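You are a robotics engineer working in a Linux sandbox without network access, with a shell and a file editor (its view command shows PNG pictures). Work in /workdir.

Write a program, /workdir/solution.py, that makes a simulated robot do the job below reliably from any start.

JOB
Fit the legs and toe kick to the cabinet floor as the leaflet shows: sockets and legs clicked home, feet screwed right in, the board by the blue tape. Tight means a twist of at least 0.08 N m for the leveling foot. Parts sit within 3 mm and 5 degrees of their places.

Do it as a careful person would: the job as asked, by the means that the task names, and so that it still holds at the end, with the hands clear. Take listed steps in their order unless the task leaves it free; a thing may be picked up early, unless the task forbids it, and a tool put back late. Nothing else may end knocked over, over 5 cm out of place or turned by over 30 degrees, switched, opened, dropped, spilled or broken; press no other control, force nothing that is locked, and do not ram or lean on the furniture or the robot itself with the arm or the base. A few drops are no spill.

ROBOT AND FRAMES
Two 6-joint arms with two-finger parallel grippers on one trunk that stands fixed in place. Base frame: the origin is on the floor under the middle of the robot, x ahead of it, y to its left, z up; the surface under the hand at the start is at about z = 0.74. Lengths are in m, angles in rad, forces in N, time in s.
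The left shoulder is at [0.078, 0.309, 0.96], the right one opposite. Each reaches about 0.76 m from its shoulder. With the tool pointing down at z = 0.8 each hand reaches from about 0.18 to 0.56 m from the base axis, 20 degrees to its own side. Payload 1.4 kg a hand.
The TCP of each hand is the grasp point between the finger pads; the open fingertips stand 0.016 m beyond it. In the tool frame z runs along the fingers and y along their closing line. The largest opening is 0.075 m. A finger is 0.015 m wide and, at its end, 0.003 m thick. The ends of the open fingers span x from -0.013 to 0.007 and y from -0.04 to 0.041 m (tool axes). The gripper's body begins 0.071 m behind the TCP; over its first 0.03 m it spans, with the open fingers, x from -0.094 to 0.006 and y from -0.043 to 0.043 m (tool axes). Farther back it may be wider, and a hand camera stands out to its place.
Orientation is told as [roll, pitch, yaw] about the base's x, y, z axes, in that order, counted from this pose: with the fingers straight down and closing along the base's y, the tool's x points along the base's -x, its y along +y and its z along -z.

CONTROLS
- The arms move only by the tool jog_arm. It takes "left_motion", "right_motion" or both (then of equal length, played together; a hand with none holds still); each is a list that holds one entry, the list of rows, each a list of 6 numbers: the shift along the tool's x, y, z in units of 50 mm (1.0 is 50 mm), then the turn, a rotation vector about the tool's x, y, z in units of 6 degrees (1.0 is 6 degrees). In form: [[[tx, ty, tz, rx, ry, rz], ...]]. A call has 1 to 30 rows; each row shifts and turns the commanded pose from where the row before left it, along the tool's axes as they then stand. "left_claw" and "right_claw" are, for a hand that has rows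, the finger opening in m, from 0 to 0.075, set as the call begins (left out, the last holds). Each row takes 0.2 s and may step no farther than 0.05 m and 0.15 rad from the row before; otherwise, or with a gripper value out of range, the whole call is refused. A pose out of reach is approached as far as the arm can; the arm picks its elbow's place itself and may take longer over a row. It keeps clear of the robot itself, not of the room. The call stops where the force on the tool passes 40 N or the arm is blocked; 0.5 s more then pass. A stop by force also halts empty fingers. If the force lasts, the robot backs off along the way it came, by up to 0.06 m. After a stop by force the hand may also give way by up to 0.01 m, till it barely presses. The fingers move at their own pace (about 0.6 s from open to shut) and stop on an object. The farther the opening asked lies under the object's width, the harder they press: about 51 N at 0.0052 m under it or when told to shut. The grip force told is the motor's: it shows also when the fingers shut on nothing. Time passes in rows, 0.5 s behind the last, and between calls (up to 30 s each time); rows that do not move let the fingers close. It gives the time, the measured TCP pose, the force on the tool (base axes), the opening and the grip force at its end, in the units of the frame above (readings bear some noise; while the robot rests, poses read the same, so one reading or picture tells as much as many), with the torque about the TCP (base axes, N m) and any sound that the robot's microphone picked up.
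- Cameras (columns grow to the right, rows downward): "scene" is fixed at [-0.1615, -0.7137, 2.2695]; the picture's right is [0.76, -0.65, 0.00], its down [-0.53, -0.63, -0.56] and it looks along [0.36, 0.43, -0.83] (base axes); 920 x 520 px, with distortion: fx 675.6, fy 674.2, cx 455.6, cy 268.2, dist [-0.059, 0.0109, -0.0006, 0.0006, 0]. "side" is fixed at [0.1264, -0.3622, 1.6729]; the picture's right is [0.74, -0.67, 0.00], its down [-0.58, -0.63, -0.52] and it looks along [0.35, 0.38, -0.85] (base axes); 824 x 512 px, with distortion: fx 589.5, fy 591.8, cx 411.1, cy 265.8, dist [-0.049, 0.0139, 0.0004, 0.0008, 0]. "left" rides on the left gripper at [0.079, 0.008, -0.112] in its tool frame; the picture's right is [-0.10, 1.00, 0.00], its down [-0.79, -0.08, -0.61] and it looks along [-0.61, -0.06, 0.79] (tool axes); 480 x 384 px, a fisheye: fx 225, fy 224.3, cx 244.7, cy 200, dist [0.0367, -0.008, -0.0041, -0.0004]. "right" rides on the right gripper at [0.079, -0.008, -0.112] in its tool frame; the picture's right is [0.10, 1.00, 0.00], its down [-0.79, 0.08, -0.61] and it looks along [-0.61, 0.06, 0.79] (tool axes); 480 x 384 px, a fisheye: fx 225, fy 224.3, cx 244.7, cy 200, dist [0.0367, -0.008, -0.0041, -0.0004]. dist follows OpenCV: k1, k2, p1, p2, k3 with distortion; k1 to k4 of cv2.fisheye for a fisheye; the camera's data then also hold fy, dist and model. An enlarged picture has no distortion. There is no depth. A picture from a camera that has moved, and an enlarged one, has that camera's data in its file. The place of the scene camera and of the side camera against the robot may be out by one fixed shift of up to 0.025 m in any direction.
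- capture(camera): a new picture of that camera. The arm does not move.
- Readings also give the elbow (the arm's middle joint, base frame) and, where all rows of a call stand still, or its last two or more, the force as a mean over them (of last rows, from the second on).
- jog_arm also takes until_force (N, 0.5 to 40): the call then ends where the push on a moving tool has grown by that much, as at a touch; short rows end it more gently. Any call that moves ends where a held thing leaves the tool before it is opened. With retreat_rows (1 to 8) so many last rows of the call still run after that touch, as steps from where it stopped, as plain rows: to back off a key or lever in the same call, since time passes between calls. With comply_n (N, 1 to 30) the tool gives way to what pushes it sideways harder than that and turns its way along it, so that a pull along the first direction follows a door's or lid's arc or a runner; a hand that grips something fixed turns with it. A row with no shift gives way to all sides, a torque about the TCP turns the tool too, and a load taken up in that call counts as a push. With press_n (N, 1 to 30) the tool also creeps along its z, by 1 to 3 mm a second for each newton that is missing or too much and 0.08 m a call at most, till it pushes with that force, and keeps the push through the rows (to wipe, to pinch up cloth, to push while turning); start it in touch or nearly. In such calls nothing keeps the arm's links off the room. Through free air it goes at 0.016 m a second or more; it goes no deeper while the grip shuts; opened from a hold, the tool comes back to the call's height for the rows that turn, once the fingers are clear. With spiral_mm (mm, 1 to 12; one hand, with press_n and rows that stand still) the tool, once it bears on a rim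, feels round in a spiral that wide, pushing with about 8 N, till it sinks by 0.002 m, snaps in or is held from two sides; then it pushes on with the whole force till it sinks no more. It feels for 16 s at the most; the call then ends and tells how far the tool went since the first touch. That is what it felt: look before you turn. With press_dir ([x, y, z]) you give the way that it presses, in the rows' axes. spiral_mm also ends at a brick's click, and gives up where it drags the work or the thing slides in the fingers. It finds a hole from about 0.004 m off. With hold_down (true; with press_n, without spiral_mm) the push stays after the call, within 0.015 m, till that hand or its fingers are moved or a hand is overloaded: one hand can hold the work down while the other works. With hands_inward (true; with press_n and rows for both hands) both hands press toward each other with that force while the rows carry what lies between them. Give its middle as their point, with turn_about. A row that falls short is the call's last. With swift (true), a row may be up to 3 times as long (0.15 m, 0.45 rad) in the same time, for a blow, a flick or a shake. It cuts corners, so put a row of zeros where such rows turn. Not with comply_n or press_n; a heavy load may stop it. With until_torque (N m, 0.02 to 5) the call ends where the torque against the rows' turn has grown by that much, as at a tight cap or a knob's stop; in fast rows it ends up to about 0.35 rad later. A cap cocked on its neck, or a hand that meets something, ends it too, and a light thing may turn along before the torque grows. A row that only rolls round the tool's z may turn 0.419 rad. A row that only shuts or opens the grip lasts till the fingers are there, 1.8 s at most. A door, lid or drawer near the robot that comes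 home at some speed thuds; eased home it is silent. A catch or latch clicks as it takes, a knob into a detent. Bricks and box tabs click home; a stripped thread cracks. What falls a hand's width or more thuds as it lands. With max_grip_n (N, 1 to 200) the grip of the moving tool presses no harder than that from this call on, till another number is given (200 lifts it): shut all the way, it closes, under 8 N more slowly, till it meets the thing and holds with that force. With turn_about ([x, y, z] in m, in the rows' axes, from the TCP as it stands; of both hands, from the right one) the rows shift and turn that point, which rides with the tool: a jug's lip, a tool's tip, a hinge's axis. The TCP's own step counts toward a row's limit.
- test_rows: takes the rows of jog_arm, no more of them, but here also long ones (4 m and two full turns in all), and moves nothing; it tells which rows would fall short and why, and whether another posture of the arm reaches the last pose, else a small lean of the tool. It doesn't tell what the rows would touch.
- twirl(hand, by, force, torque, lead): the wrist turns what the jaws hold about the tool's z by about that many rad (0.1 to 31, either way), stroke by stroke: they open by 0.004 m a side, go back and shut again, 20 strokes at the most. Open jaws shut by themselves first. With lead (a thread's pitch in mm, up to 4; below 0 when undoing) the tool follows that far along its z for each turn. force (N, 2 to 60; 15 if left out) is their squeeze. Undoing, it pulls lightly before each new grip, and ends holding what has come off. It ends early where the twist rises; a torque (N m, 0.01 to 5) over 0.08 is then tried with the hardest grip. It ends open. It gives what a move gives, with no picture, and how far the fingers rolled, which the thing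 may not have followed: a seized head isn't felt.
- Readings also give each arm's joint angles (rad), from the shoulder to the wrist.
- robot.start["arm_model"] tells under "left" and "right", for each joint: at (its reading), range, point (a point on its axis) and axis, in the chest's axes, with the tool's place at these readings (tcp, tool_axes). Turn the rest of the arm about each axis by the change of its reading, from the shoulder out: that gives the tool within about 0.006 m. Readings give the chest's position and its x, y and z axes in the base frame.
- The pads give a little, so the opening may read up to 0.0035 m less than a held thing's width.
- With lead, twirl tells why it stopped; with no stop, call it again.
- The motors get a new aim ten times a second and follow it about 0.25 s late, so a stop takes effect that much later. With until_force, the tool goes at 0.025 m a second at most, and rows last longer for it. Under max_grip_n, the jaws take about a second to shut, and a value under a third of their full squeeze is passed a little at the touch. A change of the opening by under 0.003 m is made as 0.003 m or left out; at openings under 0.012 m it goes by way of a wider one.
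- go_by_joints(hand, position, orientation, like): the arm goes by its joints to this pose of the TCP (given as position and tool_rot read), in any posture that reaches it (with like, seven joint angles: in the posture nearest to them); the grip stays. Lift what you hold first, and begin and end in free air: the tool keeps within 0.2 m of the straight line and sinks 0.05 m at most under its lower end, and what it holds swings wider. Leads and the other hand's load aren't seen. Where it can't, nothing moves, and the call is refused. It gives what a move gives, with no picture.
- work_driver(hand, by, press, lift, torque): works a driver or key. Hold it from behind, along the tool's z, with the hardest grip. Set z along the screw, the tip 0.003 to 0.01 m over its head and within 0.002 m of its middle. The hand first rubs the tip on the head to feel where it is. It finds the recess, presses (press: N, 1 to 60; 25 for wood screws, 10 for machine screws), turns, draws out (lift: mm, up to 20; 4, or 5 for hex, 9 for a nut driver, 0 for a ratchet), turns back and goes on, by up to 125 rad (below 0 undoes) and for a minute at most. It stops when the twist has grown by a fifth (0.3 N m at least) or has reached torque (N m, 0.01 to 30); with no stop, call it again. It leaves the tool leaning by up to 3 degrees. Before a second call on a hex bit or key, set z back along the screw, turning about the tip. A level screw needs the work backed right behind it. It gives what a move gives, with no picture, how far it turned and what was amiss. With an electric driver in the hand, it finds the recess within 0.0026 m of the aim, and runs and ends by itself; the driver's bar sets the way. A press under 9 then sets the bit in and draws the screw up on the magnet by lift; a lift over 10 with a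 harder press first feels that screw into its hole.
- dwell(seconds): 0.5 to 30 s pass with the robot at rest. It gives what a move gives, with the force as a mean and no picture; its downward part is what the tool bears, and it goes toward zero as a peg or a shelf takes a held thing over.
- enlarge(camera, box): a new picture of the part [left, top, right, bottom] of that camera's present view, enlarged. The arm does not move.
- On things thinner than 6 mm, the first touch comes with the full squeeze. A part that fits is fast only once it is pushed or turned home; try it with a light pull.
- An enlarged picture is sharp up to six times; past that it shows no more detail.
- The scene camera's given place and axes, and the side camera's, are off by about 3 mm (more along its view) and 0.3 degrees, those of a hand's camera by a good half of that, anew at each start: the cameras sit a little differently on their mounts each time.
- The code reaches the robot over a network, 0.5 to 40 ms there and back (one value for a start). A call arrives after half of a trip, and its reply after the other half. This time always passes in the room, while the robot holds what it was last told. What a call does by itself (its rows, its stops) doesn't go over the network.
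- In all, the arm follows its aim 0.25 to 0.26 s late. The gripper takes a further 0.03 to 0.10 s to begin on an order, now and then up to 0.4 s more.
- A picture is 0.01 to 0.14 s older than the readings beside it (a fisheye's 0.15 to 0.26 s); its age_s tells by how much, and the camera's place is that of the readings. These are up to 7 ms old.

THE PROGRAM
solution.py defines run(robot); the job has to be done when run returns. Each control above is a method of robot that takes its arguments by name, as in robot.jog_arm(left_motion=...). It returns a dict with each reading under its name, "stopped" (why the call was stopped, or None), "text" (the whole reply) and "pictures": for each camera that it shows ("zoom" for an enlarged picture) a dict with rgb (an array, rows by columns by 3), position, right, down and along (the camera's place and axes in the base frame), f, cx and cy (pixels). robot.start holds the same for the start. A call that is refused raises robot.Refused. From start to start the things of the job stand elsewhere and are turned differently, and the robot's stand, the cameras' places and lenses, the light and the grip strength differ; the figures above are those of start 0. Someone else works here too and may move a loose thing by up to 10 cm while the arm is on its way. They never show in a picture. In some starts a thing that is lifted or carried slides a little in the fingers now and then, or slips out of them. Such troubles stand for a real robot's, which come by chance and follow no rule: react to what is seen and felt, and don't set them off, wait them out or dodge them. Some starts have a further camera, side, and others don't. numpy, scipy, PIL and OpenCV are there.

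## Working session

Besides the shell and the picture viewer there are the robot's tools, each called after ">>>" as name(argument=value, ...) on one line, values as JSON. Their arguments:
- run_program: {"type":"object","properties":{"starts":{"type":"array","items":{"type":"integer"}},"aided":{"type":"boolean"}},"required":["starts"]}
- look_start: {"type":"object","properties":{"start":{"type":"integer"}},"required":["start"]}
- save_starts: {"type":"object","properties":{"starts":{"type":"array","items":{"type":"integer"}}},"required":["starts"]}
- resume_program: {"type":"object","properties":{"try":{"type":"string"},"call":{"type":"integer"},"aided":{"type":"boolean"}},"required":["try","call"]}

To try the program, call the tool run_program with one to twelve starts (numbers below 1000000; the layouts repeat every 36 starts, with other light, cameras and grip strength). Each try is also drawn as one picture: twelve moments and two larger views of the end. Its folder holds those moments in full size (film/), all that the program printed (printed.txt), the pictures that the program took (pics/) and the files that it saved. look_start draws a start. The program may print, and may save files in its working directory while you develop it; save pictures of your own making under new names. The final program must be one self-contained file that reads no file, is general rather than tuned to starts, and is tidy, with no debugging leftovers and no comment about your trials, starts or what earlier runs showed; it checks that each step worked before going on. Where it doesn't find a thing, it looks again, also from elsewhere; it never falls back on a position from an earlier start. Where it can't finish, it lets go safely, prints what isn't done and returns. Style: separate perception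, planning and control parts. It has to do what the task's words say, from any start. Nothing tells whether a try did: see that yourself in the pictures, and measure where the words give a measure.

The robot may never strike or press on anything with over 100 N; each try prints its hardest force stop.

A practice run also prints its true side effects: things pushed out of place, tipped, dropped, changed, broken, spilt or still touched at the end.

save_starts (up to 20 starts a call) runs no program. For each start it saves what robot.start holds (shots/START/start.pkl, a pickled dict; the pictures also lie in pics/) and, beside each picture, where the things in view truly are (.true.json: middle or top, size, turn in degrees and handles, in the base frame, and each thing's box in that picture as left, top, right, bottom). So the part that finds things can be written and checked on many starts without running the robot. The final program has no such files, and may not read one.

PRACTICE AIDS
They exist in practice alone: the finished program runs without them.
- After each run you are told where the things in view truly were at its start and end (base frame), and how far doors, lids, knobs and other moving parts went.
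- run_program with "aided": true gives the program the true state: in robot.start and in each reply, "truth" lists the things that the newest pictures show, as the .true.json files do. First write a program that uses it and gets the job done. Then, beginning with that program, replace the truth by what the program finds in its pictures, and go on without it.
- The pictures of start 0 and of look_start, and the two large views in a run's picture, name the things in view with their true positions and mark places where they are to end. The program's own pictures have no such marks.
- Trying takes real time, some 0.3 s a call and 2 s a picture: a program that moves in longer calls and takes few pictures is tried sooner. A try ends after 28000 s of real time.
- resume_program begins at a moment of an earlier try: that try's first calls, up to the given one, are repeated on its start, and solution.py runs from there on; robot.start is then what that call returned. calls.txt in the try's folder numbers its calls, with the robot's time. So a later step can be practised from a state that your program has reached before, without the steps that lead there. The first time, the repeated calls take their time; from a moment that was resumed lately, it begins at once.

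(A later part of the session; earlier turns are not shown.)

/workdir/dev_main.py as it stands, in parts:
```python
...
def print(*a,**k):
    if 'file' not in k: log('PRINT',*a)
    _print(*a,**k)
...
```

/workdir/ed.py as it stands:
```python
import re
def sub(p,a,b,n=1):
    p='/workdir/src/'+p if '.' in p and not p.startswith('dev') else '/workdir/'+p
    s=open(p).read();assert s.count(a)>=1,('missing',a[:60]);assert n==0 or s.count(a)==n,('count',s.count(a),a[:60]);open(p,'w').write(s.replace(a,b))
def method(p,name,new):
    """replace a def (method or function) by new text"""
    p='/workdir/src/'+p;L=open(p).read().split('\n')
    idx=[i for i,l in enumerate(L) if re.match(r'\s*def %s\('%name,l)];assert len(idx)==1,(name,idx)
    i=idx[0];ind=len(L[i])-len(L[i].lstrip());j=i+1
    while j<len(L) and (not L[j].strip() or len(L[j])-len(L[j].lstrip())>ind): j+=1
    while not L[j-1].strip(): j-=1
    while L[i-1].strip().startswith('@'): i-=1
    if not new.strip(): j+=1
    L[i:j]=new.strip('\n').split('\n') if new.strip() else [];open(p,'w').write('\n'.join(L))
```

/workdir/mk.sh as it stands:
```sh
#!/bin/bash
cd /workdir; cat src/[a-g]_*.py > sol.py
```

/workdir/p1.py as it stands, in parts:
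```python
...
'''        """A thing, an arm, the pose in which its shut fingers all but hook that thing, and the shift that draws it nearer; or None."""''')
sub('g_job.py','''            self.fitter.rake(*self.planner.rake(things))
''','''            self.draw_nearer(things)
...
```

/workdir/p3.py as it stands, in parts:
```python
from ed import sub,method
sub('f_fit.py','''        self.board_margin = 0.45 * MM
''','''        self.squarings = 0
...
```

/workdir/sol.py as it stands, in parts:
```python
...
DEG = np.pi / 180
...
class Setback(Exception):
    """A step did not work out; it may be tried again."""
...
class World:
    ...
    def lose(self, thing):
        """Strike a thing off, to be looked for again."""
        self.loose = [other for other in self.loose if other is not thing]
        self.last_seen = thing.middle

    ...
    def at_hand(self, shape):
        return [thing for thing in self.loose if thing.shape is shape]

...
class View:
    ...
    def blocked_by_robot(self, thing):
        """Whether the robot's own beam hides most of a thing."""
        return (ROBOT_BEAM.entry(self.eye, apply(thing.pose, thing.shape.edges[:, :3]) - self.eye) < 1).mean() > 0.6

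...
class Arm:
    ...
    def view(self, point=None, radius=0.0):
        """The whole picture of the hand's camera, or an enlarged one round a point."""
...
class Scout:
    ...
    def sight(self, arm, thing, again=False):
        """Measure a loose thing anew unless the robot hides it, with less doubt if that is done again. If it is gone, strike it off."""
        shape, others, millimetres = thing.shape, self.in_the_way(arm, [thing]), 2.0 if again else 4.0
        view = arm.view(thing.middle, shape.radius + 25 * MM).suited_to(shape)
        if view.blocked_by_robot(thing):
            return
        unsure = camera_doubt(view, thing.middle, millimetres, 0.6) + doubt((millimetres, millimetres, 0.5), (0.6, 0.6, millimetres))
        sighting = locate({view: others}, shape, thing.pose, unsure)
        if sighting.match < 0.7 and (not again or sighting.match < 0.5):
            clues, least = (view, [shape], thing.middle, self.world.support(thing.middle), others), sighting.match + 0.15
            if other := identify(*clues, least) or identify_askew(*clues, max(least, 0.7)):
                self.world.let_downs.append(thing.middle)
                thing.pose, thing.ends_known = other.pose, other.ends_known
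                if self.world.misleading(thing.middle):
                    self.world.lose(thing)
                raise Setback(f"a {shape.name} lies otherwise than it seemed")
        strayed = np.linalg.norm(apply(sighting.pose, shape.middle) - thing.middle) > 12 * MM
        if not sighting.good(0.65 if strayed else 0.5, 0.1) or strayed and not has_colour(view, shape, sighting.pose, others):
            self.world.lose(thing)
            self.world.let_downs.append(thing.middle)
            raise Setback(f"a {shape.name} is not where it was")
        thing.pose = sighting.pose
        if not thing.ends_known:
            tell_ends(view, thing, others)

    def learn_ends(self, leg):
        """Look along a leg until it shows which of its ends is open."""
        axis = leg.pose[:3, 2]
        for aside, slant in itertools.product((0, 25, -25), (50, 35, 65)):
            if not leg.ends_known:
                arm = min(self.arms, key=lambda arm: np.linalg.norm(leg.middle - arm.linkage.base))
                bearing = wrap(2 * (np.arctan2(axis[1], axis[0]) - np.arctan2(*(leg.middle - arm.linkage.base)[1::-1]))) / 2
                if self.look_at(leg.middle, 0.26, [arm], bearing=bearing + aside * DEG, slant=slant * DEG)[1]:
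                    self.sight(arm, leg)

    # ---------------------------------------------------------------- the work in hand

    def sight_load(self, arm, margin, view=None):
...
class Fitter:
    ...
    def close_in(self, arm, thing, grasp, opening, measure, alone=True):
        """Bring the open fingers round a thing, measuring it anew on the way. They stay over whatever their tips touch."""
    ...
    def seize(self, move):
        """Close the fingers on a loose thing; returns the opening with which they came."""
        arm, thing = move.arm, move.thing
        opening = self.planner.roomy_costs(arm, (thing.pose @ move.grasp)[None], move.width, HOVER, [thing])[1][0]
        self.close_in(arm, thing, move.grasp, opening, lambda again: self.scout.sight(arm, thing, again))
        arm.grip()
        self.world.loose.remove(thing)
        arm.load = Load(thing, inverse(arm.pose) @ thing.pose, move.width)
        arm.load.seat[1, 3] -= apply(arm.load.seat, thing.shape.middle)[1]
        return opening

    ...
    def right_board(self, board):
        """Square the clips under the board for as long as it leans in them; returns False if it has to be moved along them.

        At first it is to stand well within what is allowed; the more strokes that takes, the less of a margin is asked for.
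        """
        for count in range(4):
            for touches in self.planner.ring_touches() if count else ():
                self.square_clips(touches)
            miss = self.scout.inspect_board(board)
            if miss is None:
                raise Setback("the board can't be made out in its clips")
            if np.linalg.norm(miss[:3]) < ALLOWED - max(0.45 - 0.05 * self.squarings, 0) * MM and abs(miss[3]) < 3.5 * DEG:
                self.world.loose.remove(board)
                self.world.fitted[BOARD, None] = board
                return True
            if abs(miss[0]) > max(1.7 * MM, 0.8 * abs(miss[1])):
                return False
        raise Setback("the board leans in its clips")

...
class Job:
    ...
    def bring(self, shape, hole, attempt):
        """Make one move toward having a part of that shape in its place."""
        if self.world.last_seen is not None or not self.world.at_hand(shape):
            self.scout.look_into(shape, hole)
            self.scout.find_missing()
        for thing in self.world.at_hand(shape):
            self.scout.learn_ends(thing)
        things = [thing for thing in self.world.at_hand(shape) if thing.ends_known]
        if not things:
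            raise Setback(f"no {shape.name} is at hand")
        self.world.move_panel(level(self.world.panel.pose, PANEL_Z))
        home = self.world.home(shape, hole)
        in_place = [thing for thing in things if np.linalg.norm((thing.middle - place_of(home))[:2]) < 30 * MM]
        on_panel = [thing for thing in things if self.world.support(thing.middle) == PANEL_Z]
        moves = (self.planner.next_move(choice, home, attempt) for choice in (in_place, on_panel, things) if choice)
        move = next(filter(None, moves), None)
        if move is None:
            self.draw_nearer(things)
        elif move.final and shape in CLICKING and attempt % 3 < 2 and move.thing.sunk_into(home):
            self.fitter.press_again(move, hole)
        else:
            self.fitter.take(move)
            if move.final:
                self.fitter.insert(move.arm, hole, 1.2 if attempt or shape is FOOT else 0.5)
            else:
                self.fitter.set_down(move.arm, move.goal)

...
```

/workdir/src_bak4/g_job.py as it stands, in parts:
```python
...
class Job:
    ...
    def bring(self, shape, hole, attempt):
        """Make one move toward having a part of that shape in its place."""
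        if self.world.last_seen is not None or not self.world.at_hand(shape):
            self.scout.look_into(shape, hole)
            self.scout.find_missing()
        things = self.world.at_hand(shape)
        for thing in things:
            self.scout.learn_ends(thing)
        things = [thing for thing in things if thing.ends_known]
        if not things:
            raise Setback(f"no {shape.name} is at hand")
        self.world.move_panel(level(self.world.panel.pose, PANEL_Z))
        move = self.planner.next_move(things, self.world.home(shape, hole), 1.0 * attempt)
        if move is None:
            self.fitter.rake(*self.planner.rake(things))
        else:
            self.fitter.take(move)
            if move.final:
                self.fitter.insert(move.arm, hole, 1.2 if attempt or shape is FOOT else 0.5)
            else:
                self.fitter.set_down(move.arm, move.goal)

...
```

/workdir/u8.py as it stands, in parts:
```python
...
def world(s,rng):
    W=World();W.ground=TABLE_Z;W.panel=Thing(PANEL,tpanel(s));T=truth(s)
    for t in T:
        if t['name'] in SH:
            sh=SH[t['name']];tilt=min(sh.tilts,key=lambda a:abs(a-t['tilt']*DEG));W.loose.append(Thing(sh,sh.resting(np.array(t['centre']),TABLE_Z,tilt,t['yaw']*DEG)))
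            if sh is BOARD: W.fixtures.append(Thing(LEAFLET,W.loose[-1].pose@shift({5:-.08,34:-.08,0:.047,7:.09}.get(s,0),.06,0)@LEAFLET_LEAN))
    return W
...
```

View /workdir/runs/067_start258/film.png

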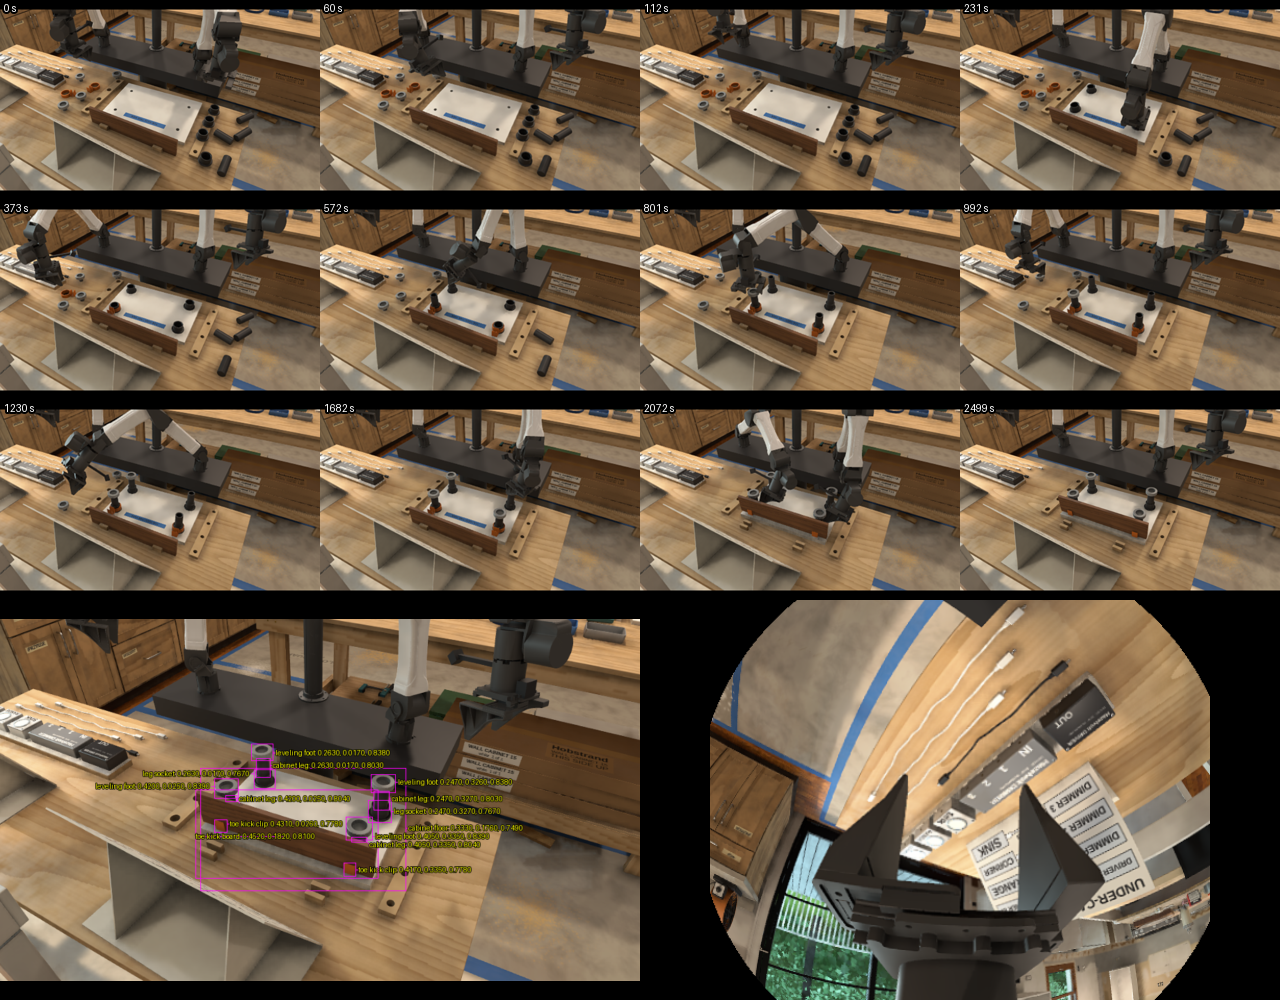

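View /workdir/runs/067_start259/film.png

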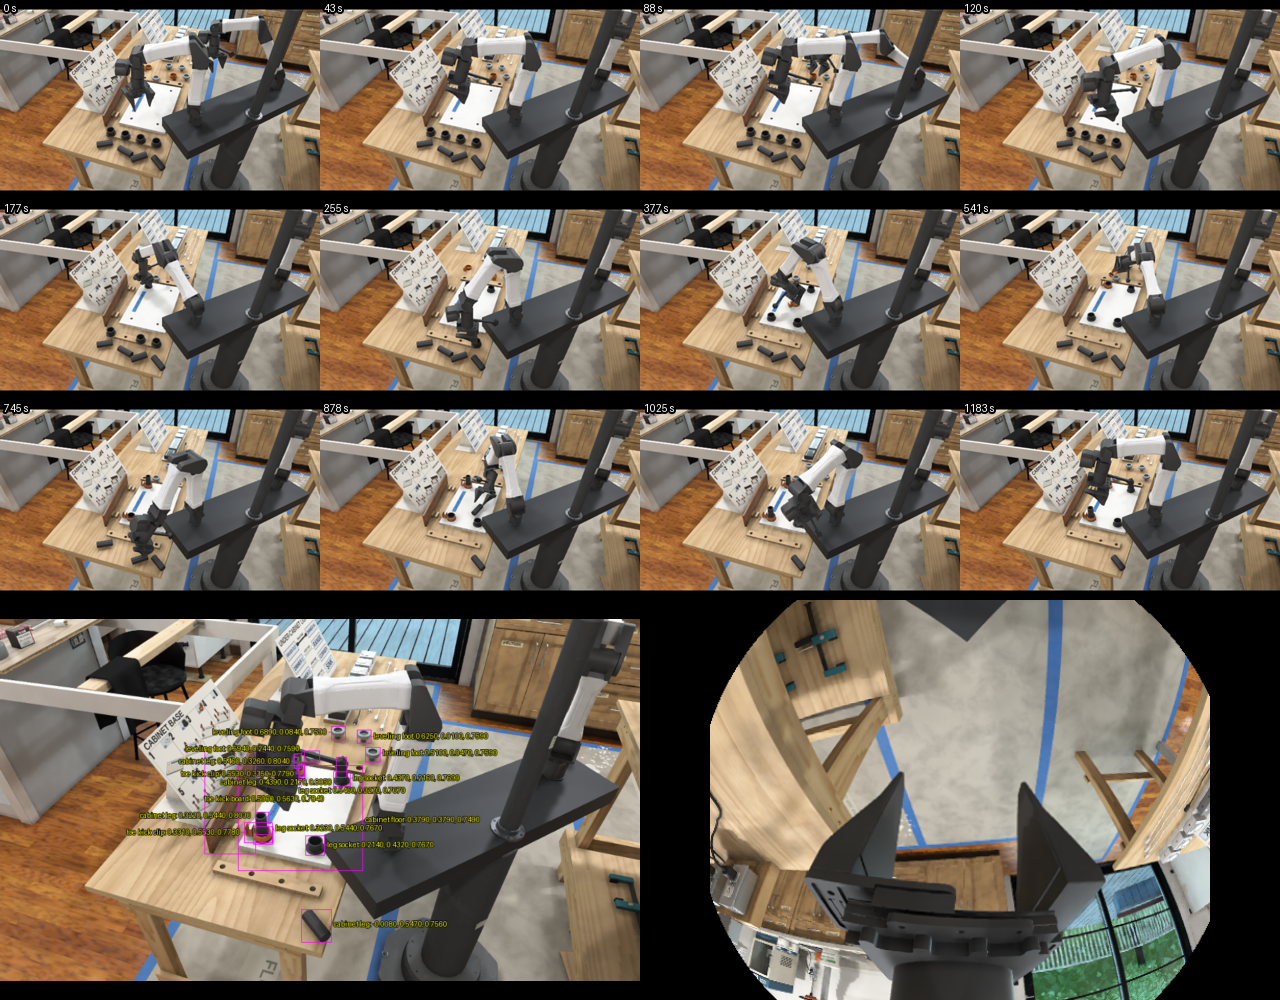

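```bash
cd /workdir; sed -n 176,262p src/e_job.py; ls runs/067_start259/pics | grep png | wc -l; tail -150 runs/067_start259/calls.txt | cut -c1-90 | awk 'NR%6==0'
```

```text
    # ---------------------------------------------------------------- the small parts

    def survey(self):
        """Find everything that is laid out on the table."""
        self.world.loose, self.world.panel_origin = [], place_of(self.world.panel.pose)
        self.find_leaflet(self.find_board())
        for spot, shapes in self.PART_SPOTS:
            self.look_over(self.on_panel(*spot), shapes)
        strips = find_strips(self.world.panel, self.world.at_hand(SOCKET), self.world.at_hand(FOOT))
        self.world.fixtures += [Thing(RACK, strip) for strip in strips]
        self.find_missing()
        self.world.ground = TABLE_Z

    def missing(self):
        held = [arm.load.thing.shape for arm in self.arms if arm.load]
        return [shape for shape in (SOCKET, LEG, FOOT, CLIP) if self.world.missing(shape) > held.count(shape)]

    def find_missing(self, rounds=2):
        """Look for parts that are not accounted for: where one was last seen, then everywhere, and again from other sides."""
        near, self.world.last_seen = self.world.last_seen, None
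        spots = [self.on_panel(x, y) for (x, y), _ in self.PART_SPOTS] + [self.on_panel(x, y) for x in (-0.12, 0.12) for y in (-0.04, 0.18)]
        if near is not None:
            spots = [np.r_[near[:2], PANEL_Z]] + sorted(spots, key=lambda spot: np.linalg.norm(spot - near))
        with self.world.hands_over(0.08):
            for attempt, spot in itertools.product(range(rounds), spots):
                if self.missing():
                    bearing, slant = self.planner.random.uniform((-50, -10), (50, 45)) if attempt else (0, 22)
                    for thing in self.look_over(spot, self.missing(), attempt > 0, bearing=bearing * DEG, slant=slant * DEG):
                        self.confirm(thing, -np.sign(bearing))
        self.world.last_seen = None

    def confirm(self, thing, sense):
        """Look at a find from other sides, and strike it off unless it is borne out: it may be a blot, or lie far below the table."""
        for bearing in (sense or 1) * np.array([35, -35]) * DEG:
            arm, view = self.look_at(thing.middle, 0.28, bearing=bearing, slant=35 * DEG)
            with suppress(Setback):
                return view and self.sight(arm, thing)
            if thing not in self.world.loose:
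                return None
        return self.world.lose(thing)

    def look_into(self, shape, hole):
        """See whether a part that was lost over its place stands in it."""
        home, near = self.world.home(shape, hole), self.world.last_seen
        if not self.world.missing(shape) or near is not None and np.linalg.norm((near - place_of(home))[:2]) > 60 * MM:
            return
        arm, view = self.look_at(apply(home, shape.middle), 0.3, slant=45 * DEG)
        if view:
            self.sight_panel(arm, view)
            guess, others = self.world.home(shape, hole) @ shift(0, 0, 6 * MM), self.in_the_way(arm)
            zoom = arm.view(apply(guess, shape.middle), shape.radius + 30 * MM)
            sighting = locate({zoom: others}, shape, guess, doubt((1.5, 1.5, 5), (3, 3, 12)))
            if sighting.good(0.7, 0.25) and has_colour(zoom, shape, sighting.pose, others):
                self.world.loose.append(Thing(shape, sighting.pose))

    def look_over(self, spot, shapes, thorough=False, **wishes):
        """Enlarge each blot of the right colour round a spot; note and return the parts that are found, if thorough unlikely ones too."""
        (arm, view), finds = self.look_at(spot, 0.36, **wishes), []
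        for group in ((SOCKET, LEG), (FOOT,), (CLIP,)) if view else ():
            tried = []
            while len(tried) < 12 and set(group) & set(shapes) & set(self.missing()):
                others = self.in_the_way(arm)
                known = others + [thing for thing in self.world.fixtures if thing.shape is LEAFLET and CLIP not in group]
                seeds = [seed for seed in blobs(view.suited_to(group[0]), group[0], spot, 0.25, known, self.world.panel)
                         if self.on_table(seed) and all(np.linalg.norm(seed - old) > 18 * MM for old in tried)]
                if not seeds:
                    break
                tried.append(seeds[0])
                support = self.world.support(view.on_plane(view.project(seeds[0]), PANEL_Z + 22 * MM))
                seed = view.on_plane(view.project(seeds[0]), support + 22 * MM)
                zoom = arm.view(seed, 0.085).suited_to(group[0])
                thing = identify(zoom, group, seed, support, others, 0.55 if thorough else 0.62)
                if thorough and not thing:
                    thing = identify_askew(zoom, set(group) & set(self.missing()), seed, support, others)
                new = thing and all(np.linalg.norm(thing.middle - other.middle) > 25 * MM for other in others)
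                if new and thing.shape in self.missing() and (thorough or not self.world.misleading(thing.middle)):
                    self.world.loose.append(thing)
                    finds.append(thing)
                    if not thing.ends_known:
                        tell_ends(zoom, thing, others)
        return finds

    def on_table(self, point):
        x, y, _ = apply(inverse(self.world.panel.pose), point)
        return -0.56 < x < 0.62 and -0.26 < y < 0.44

    def sight(self, arm, thing, again=False):
510
833 1083.8 s capture
839 1087.4 s capture
845 1093.1 s jog_arm
851 1097.0 s capture
857 1099.7 s capture
863 1104.0 s capture
869 1108.1 s capture
875 1111.4 s jog_arm
881 1118.6 s capture
887 1121.4 s capture
893 1123.9 s capture
899 1128.4 s capture
905 1132.0 s capture
911 1137.7 s jog_arm
917 1141.6 s capture
923 1144.2 s capture
929 1148.3 s capture
935 1152.3 s capture
941 1155.6 s jog_arm
947 1162.7 s capture
953 1165.4 s capture
959 1168.8 s capture
965 1173.7 s capture
971 1177.2 s capture
977 1183.0 s jog_arm
```

```bash
cd /workdir; grep -n "^def \|^class " src/b_see.py; grep -n "def find_parts" -A60 src/b_see.py; cat w8.py; ls runs/067_start259/pics | grep png | head -30 | tr '\n' ' '; ls runs/067_start259/pics | grep png | tail -70 | tr '\n' ' '
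```

```text
10:def picture_pose(picture):
17:class View:
116:def sample(image, pixels):
124:class Outline:
191:def outlines_in(looks, shape, pose):
198:class Sighting:
209:def doubt(millimetres, degrees, frame=np.eye(4)):
216:def search(looks, shape, pose, covariance, rounds=7, count=500):
234:def find_edges(outline, reach):
254:def refine(looks, shape, pose, guess, covariance):
280:def locate(looks, shape, guess, covariance):
290:def locate_board(looks, guess, covariance):
301:def carried(lever):
308:def pivot_doubt(lever, millimetres, degrees, frame=np.eye(4)):
313:def camera_doubt(view, point, millimetres, degrees):
318:def from_above(view, image, xs, ys, height):
324:def guess_panel(view, count=4):
346:def blobs(view, shape, middle, span, known, panel):
369:def identify(view, shapes, spot, support, others, least=0.62):
390:def identify_askew(view, shapes, spot, support, others, least=0.75):
405:def has_colour(view, shape, pose, others):
419:def tell_ends(view, leg, others):
433:def find_channel(view, home, others):
453:def calibrate(panel_pose, looks):
483:def find_strips(panel, sockets, feet):
from w0 import *
import sys
r=sys.argv[1];ims=[]
for f in pics(r):
    n=int(os.path.basename(f).split('_')[0])
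    if n in eval(sys.argv[2]):
        im=cv2.imread(f);s=int(sys.argv[4]);im=cv2.resize(im,None,fx=s/im.shape[0],fy=s/im.shape[0],interpolation=cv2.INTER_AREA);cv2.putText(im,str(n),(5,20),0,.7,(0,0,255),2);ims.append(im)
sheet(ims,int(sys.argv[3]),'a')
000_left.png 000_right.png 000_scene.png 000_side.png 001_left.png 002_right.png 006_left.png 009_left.png 011_left.png 014_left.png 017_left.png 019_left.png 022_left.png 024_left.png 026_left.png 032_right.png 035_right.png 038_right.png 040_right.png 043_right.png 047_right.png 050_right.png 052_right.png 057_left.png 059_left.png 062_left.png 063_zoom.png 064_zoom.png 065_zoom.png 066_zoom.png 876_left.png 877_zoom.png 880_left.png 881_zoom.png 883_left.png 884_zoom.png 886_left.png 887_zoom.png 889_left.png 890_zoom.png 892_left.png 893_zoom.png 899_left.png 901_left.png 902_zoom.png 904_left.png 905_zoom.png 907_left.png 908_zoom.png 910_left.png 911_zoom.png 913_left.png 914_zoom.png 916_left.png 917_zoom.png 919_left.png 920_zoom.png 922_left.png 923_zoom.png 925_left.png 926_zoom.png 932_left.png 934_left.png 935_zoom.png 937_left.png 938_zoom.png 940_left.png 941_zoom.png 943_left.png 944_zoom.png 946_left.png 947_zoom.png 949_left.png 950_zoom.png 952_left.png 953_zoom.png 955_left.png 956_zoom.png 958_left.png 959_zoom.png 966_left.png 968_left.png 969_zoom.png 971_left.png 972_zoom.png 974_left.png 975_zoom.png 977_left.png 978_zoom.png 980_left.png 981_zoom.png 983_left.png 984_zoom.png 986_left.png 987_zoom.png 989_left.png 990_zoom.png 992_left.png 993_zoom.png 999_left.png 
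```

```bash
cd /workdir; python w8.py 067_start259 "[966,968,969,971,972,980,981,992,993,64,65,66]" 4 330; sed -n 419,432p src/b_see.py; grep -n "def viewpoint" -A42 src/c_plan.py
```

```text
def tell_ends(view, leg, others):
    """Settle which way round a leg is, if the view shows whether one of its ends is open."""
    upper = apply(inverse(leg.pose), view.eye)[2] > 40 * MM
    end = (leg.pose if upper else leg.pose @ LEG_FLIPPED) @ shift(0, 0, 80 * MM)
    bore = apply(end, np.vstack([circle(radius, 0, 12)[:, :3] for radius in (3, 6, 8.5)]))
    rim = apply(end, circle(13.3, 0, 24)[:, :3])
    if unit(view.eye - place_of(end)) @ end[:3, 2] > 0.25 and view.shows(np.vstack([bore, rim]), others).mean() > 0.9:
        grey = view.log.mean(2)
        depth = np.median(sample(grey, view.project(rim))) - np.percentile(sample(grey, view.project(bore)), 30)
        if depth > 0.3 or abs(depth) < 0.12:
            leg.pose = leg.pose if upper == (depth > 0.3) else leg.pose @ LEG_FLIPPED
            leg.ends_known = True


524:    def viewpoint(self, arm, point, distance, bearing=0.0, slant=25 * DEG, roll=0.0, hiders=(), alone=True):
525-        """Joint angles from which the hand's camera shows the point clear of the fingers and of the hiders.
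526-
527-        The sight should run outward from the shoulder, turned by the bearing and slanted from the vertical.
528-        """
529-        outward = np.arctan2(*(point - arm.linkage.base)[1::-1])
530-        wishes = np.array([bearing, slant, roll, distance])
531-        offsets = np.array(list(itertools.product(np.arange(-60, 61, 15) * DEG, np.arange(-24, 49, 8) * DEG,
532-                                                  np.arange(-40, 41, 20) * DEG, distance * np.array([-0.3, -0.15, 0, 0.15, 0.3, 0.5]))))
533-        bearings, slants, rolls, distances = (wishes + offsets).T
534-        cameras = (shift(*point) @ turn("z", outward + bearings) @ turn("y", -slants) @ FINGERS_DOWN @ turn("z", np.pi / 2 + rolls)
535-                   @ shift(0, 0, -distances) @ turn("x", -22 * DEG))
536-        joints = arm.linkage.read_joints(cameras @ inverse(arm.mount))
537-        costs = ((offsets / [45 * DEG, 20 * DEG, 40 * DEG, 0.25 * distance]) ** 2).sum(1)
538-        costs += 25 * np.maximum(Linkage.BEND + 0.75 - joints[:, 2], 0) ** 2
539-        for thing in [*hiders, self.world.fixtures[0]]:
540-            local = inverse(thing.pose)
541-            costs += 10 * (thing.shape.entry(apply(local, point), (place_of(cameras) - point) @ thing.pose[:3, :3], -10 * MM) < 1)
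542-        able = np.flatnonzero(arm.linkage.slack(joints) > 1.5 * SLACK)
543-        able = able[np.argsort(costs[able])[:150]]
544-        if len(able):
545-            gaps = self.clearance(arm, joints[able], WIDEST, load=arm.load, alone=alone)
546-            if gaps.max() > 25 * MM:
547-                best = able[np.argmax(gaps > 25 * MM)]
548-                return costs[best], joints[best]
549-        return np.inf, None
```

View /workdir/v/a.png

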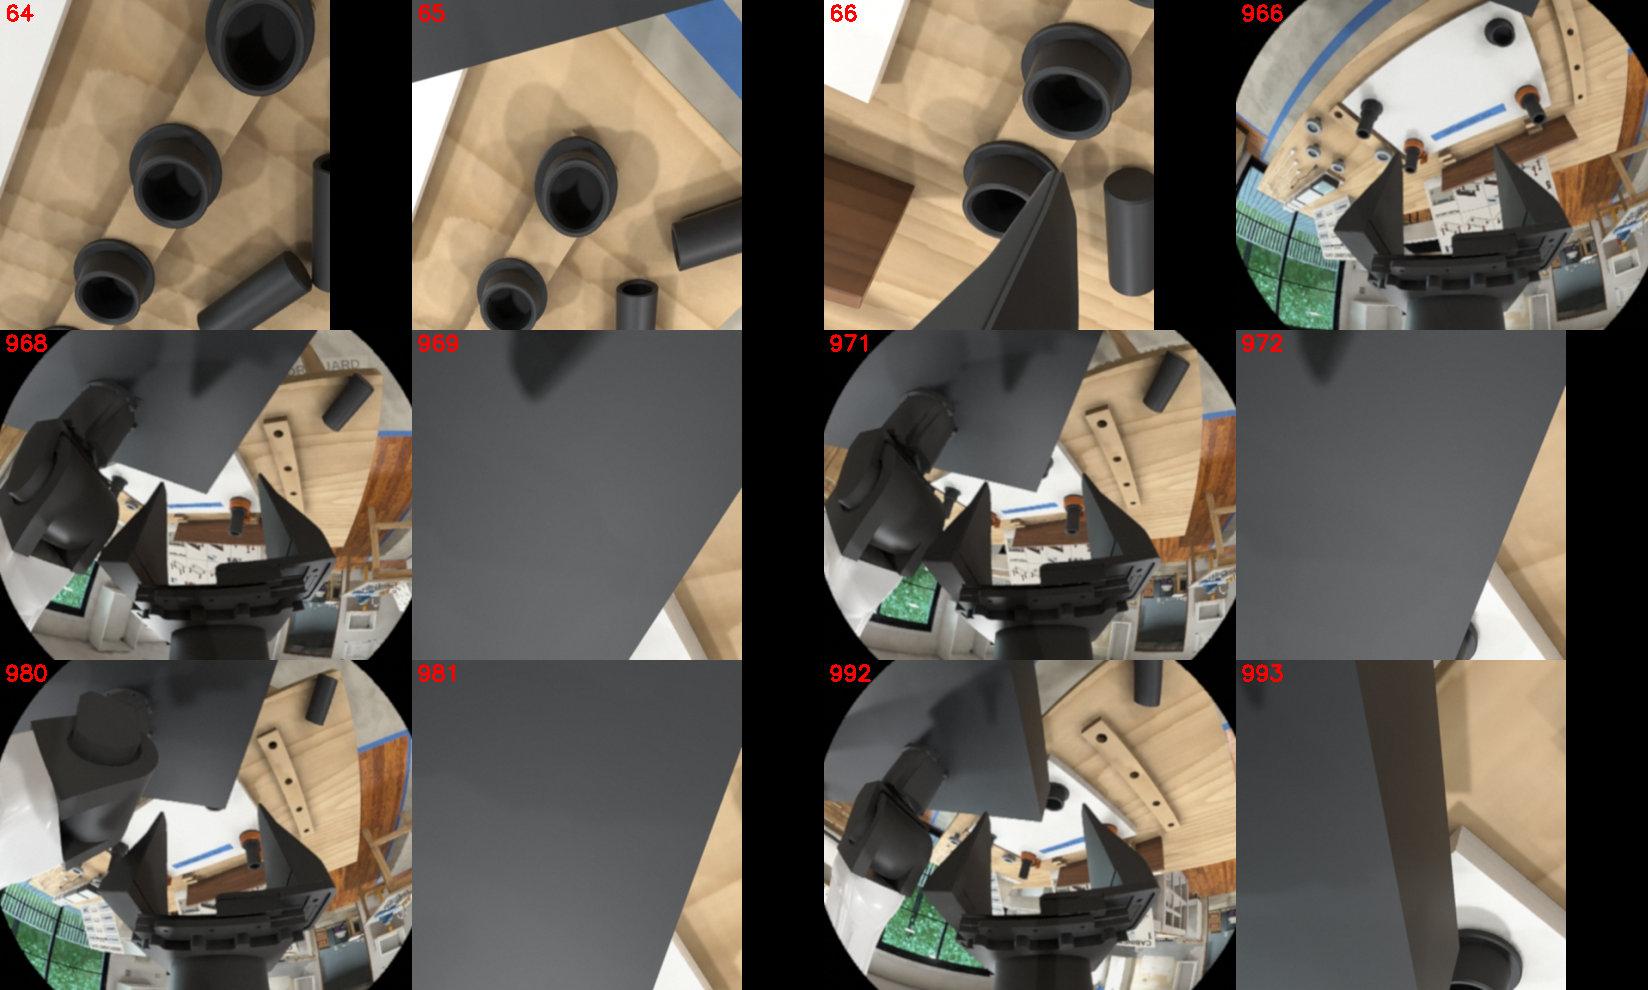

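```bash
cd /workdir; python - <<'E'
from ed import sub
sub('e_job.py','''    def sight(self, arm, thing, again=False):
        """Measure a loose thing anew unless the robot hides it, with less doubt if that is done again. If it is gone, strike it off."""
''','''    def sight(self, arm, thing, again=False, grasping=False):
        """Measure a loose thing anew, with less doubt if that is done again. If it is gone, strike it off.

        A hand that is grasping can't choose its view; if the robot hides the thing from it, the last measure stands.
        """
''')
sub('e_job.py','''        if view.blocked_by_robot(thing):
''','''        if grasping and view.blocked_by_robot(thing):
''')
sub('e_job.py','''        """Look along a leg until it shows which of its ends is open."""''','''        """Look along a leg until it shows which of its ends is open; if it never does, it is looked for anew."""''')
sub('e_job.py','''slant=slant * DEG)[1]:
                    self.sight(arm, leg)
''','''slant=slant * DEG)[1]:
                    self.sight(arm, leg)
        if not leg.ends_known:
            self.world.lose(leg)
''')
sub('f_fit.py','''        self.close_in(arm, thing, move.grasp, opening, lambda again: self.scout.sight(arm, thing, again))''','''        self.close_in(arm, thing, move.grasp, opening, lambda again: self.scout.sight(arm, thing, again, grasping=True))''')
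sub('f_fit.py','''max(0.45 - 0.05 * self.squarings, 0)''','''max(0.45 - 0.025 * self.squarings, 0)''')
sub('g_job.py','''        things = [thing for thing in self.world.at_hand(shape) if thing.ends_known]
''','''        things = self.world.at_hand(shape)
''')
E
./mk.sh; awk 'length>140' sol.py; diff sol.py solution.py; grep -n "learn_ends\|scout.sight\b\|Scout.sight" mock.py; (time OMP_NUM_THREADS=1 python mock.py "[24]" 0 100) 2>&1 | tail -8
```

```text
2113,2117c2113,2114
<     def sight(self, arm, thing, again=False, grasping=False):
<         """Measure a loose thing anew, with less doubt if that is done again. If it is gone, strike it off.
< 
<         A hand that is grasping can't choose its view; if the robot hides the thing from it, the last measure stands.
<         """
---
>     def sight(self, arm, thing, again=False):
>         """Measure a loose thing anew unless the robot hides it, with less doubt if that is done again. If it is gone, strike it off."""
2120c2117
<         if grasping and view.blocked_by_robot(thing):
---
>         if view.blocked_by_robot(thing):
2142c2139
<         """Look along a leg until it shows which of its ends is open; if it never does, it is looked for anew."""
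---
>         """Look along a leg until it shows which of its ends is open."""
2150,2151d2146
<         if not leg.ends_known:
<             self.world.lose(leg)
2364c2359
<         self.close_in(arm, thing, move.grasp, opening, lambda again: self.scout.sight(arm, thing, again, grasping=True))
---
>         self.close_in(arm, thing, move.grasp, opening, lambda again: self.scout.sight(arm, thing, again))
2742c2737
<             if np.linalg.norm(miss[:3]) < ALLOWED - max(0.45 - 0.025 * self.squarings, 0) * MM and abs(miss[3]) < 3.5 * DEG:
---
>             if np.linalg.norm(miss[:3]) < ALLOWED - max(0.45 - 0.05 * self.squarings, 0) * MM and abs(miss[3]) < 3.5 * DEG:
2909c2904
<         things = self.world.at_hand(shape)
---
>         things = [thing for thing in self.world.at_hand(shape) if thing.ends_known]
24 fit 15 n652 t1461 Br x65 p40 sk16 ln1 Pulll25/15 Bdraw Br x33 p40 sk10 ln0 Bsqlr 132s

real	2m12.612s
user	2m8.728s
sys	0m3.703s
```

```bash
cd /workdir; sed -n 369,418p src/b_see.py; python w8.py 067_start259 "range(60,130)" 9 180
```

```text
def identify(view, shapes, spot, support, others, least=0.62):
    """Which of the shapes rests near the spot, and how; None if none of them matches that well."""
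    found, aim_doubt = [], camera_doubt(view, spot, 3, 0.6)
    for shape, rest in [(shape, rest) for shape in shapes for rest in shape.rests]:
        tilt = lean_of(rest)
        count = 1 if shape.round and abs(np.sin(tilt)) < 0.1 else 8
        guesses = [shape.resting(spot, support, rest, k * (1 if shape is LEG else 2) * np.pi / count) for k in range(count)]
        doubts = [aim_doubt + doubt((spread, spread, 1), (1.5, 1.5, 18)) for spread in ((12, 4) if count == 1 else (12,))]
        trials = [(*search({view: others}, shape, guess, unsure, count=300 + 600 // count), guess)
                  for guess, unsure in itertools.product(guesses, doubts)]
        for pose, score, guess in sorted(trials, key=lambda trial: -trial[1])[:2]:
            if score > 0.3:
                guess = moved(guess, twist_between(guess, pose) * [1, 1, 0, 0, 0, 1])
                sighting = refine({view: others}, shape, pose, guess, aim_doubt + doubt((6, 6, 1), (2, 2, 10)))
                likely = 0.15 * (tilt == 0 and shape.round) - 0.1 * (tilt > 3)
                if sighting.match > 0.5 and has_colour(view, shape, sighting.pose, others):
                    found.append((sighting.match + 0.5 * sighting.detail + likely, sighting, shape))
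    _, sighting, shape = max(found, key=lambda item: item[0], default=(0, None, None))
    return Thing(shape, sighting.pose, shape is not LEG) if found and sighting.good(max(least, 1.42 - sighting.in_view), 0.55) else None


def identify_askew(view, shapes, spot, support, others, least=0.75):
    """The like for a part that leans on something, in any attitude at all."""
    found, aim_doubt = [], camera_doubt(view, spot, 3, 0.6)
    for shape in shapes:
        guesses = [shape.resting(spot, support, turn("y", tilt * DEG) @ turn("z", spin * DEG), yaw * DEG)
                   for tilt in range(15, 180, 30) for yaw in np.linspace(0, 360, 3 + int(9 * np.sin(tilt * DEG)), endpoint=False)
                   for spin in range(0, 360, 360 if shape.round else 45)]
        trials = [search({view: others}, shape, guess, aim_doubt + doubt((10, 10, 3), 12), count=250) for guess in guesses]
        for pose, _ in sorted(trials, key=lambda trial: -trial[1])[:12]:
            sighting = locate({view: others}, shape, pose, doubt(4, 8))
            if sighting.good(least, 0.6) and has_colour(view, shape, sighting.pose, others):
                found.append((sighting.match + sighting.detail, Thing(shape, sighting.pose, shape is not LEG)))
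    return max(found, key=lambda item: item[0], default=(0, None))[1]


def has_colour(view, shape, pose, others):
    """Whether the inside of a shape's outline has that shape's colour, nearly all the way round."""
    outline = Outline(view, shape, pose, others)
    if np.count_nonzero(outline.border) < 10:
        return False
    pixels, across = outline.pixels[outline.border], outline.normals[outline.border] * 2 * MM * view.scale(place_of(pose))
    change = sample(view.log, pixels - across) - sample(view.log, pixels + across)
    least, usual = np.percentile(shape.contrast(change), [25, 50])
    brighter, on_wood = np.median(change.mean(1)), np.median(change[:, 2] - change[:, 0]) > 0.15
    if shape is FOOT:
        return least > (0.45 if on_wood else 0.25) and usual < 3 and (-0.3 if on_wood else -0.75) < brighter < 0.6
    return least > 0.28 and usual > 0.45 and (shape is CLIP or brighter < -0.22)
```

```bash
cd /workdir; ./mk.sh; awk 'length>140' sol.py; diff sol.py solution.py | head -50; python -c "import sol; print('ok')"; ls runs | tail -3; grep -n "def bring" -A14 src/g_job.py; grep -n "def learn_ends" -A14 src/e_job.py
```

```text
2113,2117c2113,2114
<     def sight(self, arm, thing, again=False, grasping=False):
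<         """Measure a loose thing anew, with less doubt if that is done again. If it is gone, strike it off.
< 
<         A hand that is grasping can't choose its view; if the robot hides the thing from it, the last measure stands.
<         """
---
>     def sight(self, arm, thing, again=False):
>         """Measure a loose thing anew unless the robot hides it, with less doubt if that is done again. If it is gone, strike it off."""
2120c2117
<         if grasping and view.blocked_by_robot(thing):
---
>         if view.blocked_by_robot(thing):
2142c2139
<         """Look along a leg until it shows which of its ends is open; if it never does, it is looked for anew."""
---
>         """Look along a leg until it shows which of its ends is open."""
2150,2151d2146
<         if not leg.ends_known:
<             self.world.lose(leg)
2364c2359
<         self.close_in(arm, thing, move.grasp, opening, lambda again: self.scout.sight(arm, thing, again, grasping=True))
---
>         self.close_in(arm, thing, move.grasp, opening, lambda again: self.scout.sight(arm, thing, again))
2742c2737
<             if np.linalg.norm(miss[:3]) < ALLOWED - max(0.45 - 0.025 * self.squarings, 0) * MM and abs(miss[3]) < 3.5 * DEG:
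---
>             if np.linalg.norm(miss[:3]) < ALLOWED - max(0.45 - 0.05 * self.squarings, 0) * MM and abs(miss[3]) < 3.5 * DEG:
2909c2904
<         things = self.world.at_hand(shape)
---
>         things = [thing for thing in self.world.at_hand(shape) if thing.ends_known]
ok
067_start261
067_start262
067_start278
46:    def bring(self, shape, hole, attempt):
47-        """Make one move toward having a part of that shape in its place."""
48-        if self.world.last_seen is not None or not self.world.at_hand(shape):
49-            self.scout.look_into(shape, hole)
50-            self.scout.find_missing()
51-        for thing in self.world.at_hand(shape):
52-            self.scout.learn_ends(thing)
53-        things = self.world.at_hand(shape)
54-        if not things:
55-            raise Setback(f"no {shape.name} is at hand")
56-        self.world.move_panel(level(self.world.panel.pose, PANEL_Z))
57-        home = self.world.home(shape, hole)
58-        in_place = [thing for thing in things if np.linalg.norm((thing.middle - place_of(home))[:2]) < 30 * MM]
59-        on_panel = [thing for thing in things if self.world.support(thing.middle) == PANEL_Z]
60-        moves = (self.planner.next_move(choice, home, attempt) for choice in (in_place, on_panel, things) if choice)
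290:    def learn_ends(self, leg):
291-        """Look along a leg until it shows which of its ends is open; if it never does, it is looked for anew."""
292-        axis = leg.pose[:3, 2]
293-        for aside, slant in itertools.product((0, 25, -25), (50, 35, 65)):
294-            if not leg.ends_known:
295-                arm = min(self.arms, key=lambda arm: np.linalg.norm(leg.middle - arm.linkage.base))
296-                bearing = wrap(2 * (np.arctan2(axis[1], axis[0]) - np.arctan2(*(leg.middle - arm.linkage.base)[1::-1]))) / 2
297-                if self.look_at(leg.middle, 0.26, [arm], bearing=bearing + aside * DEG, slant=slant * DEG)[1]:
298-                    self.sight(arm, leg)
299-        if not leg.ends_known:
300-            self.world.lose(leg)
301-
302-    # ---------------------------------------------------------------- the work in hand
303-
304-    def sight_load(self, arm, margin, view=None):
```

```bash
cd /workdir; python - <<'E'
from ed import sub
sub('e_job.py','''which of its ends is open; if it never does, it is looked for anew."""''','''which of its ends is open."""''')
sub('e_job.py','''        if not leg.ends_known:
            self.world.lose(leg)
''','')
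sub('g_job.py','''        things = self.world.at_hand(shape)
        if not things:
            raise Setback(f"no {shape.name} is at hand")
''','''        things = [thing for thing in self.world.at_hand(shape) if thing.ends_known]
        if not things:
            for doubtful in self.world.at_hand(shape):
                self.world.lose(doubtful)
            raise Setback(f"no {shape.name} is at hand")
''')
E
./mk.sh; awk 'length>140' sol.py; diff sol.py solution.py; python -c "import sol; print('ok')"; python -m pyflakes sol.py 2>&1 | head -3; cp solution.py sol_067.py; cp sol.py solution.py; cp -r src src_bak22
```

```text
2113,2117c2113,2114
<     def sight(self, arm, thing, again=False, grasping=False):
<         """Measure a loose thing anew, with less doubt if that is done again. If it is gone, strike it off.
< 
<         A hand that is grasping can't choose its view; if the robot hides the thing from it, the last measure stands.
<         """
---
>     def sight(self, arm, thing, again=False):
>         """Measure a loose thing anew unless the robot hides it, with less doubt if that is done again. If it is gone, strike it off."""
2120c2117
<         if grasping and view.blocked_by_robot(thing):
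---
>         if view.blocked_by_robot(thing):
2362c2359
<         self.close_in(arm, thing, move.grasp, opening, lambda again: self.scout.sight(arm, thing, again, grasping=True))
---
>         self.close_in(arm, thing, move.grasp, opening, lambda again: self.scout.sight(arm, thing, again))
2740c2737
<             if np.linalg.norm(miss[:3]) < ALLOWED - max(0.45 - 0.025 * self.squarings, 0) * MM and abs(miss[3]) < 3.5 * DEG:
---
>             if np.linalg.norm(miss[:3]) < ALLOWED - max(0.45 - 0.05 * self.squarings, 0) * MM and abs(miss[3]) < 3.5 * DEG:
2909,2910d2905
<             for doubtful in self.world.at_hand(shape):
<                 self.world.lose(doubtful)
ok
python3.13: No module named pyflakes
```

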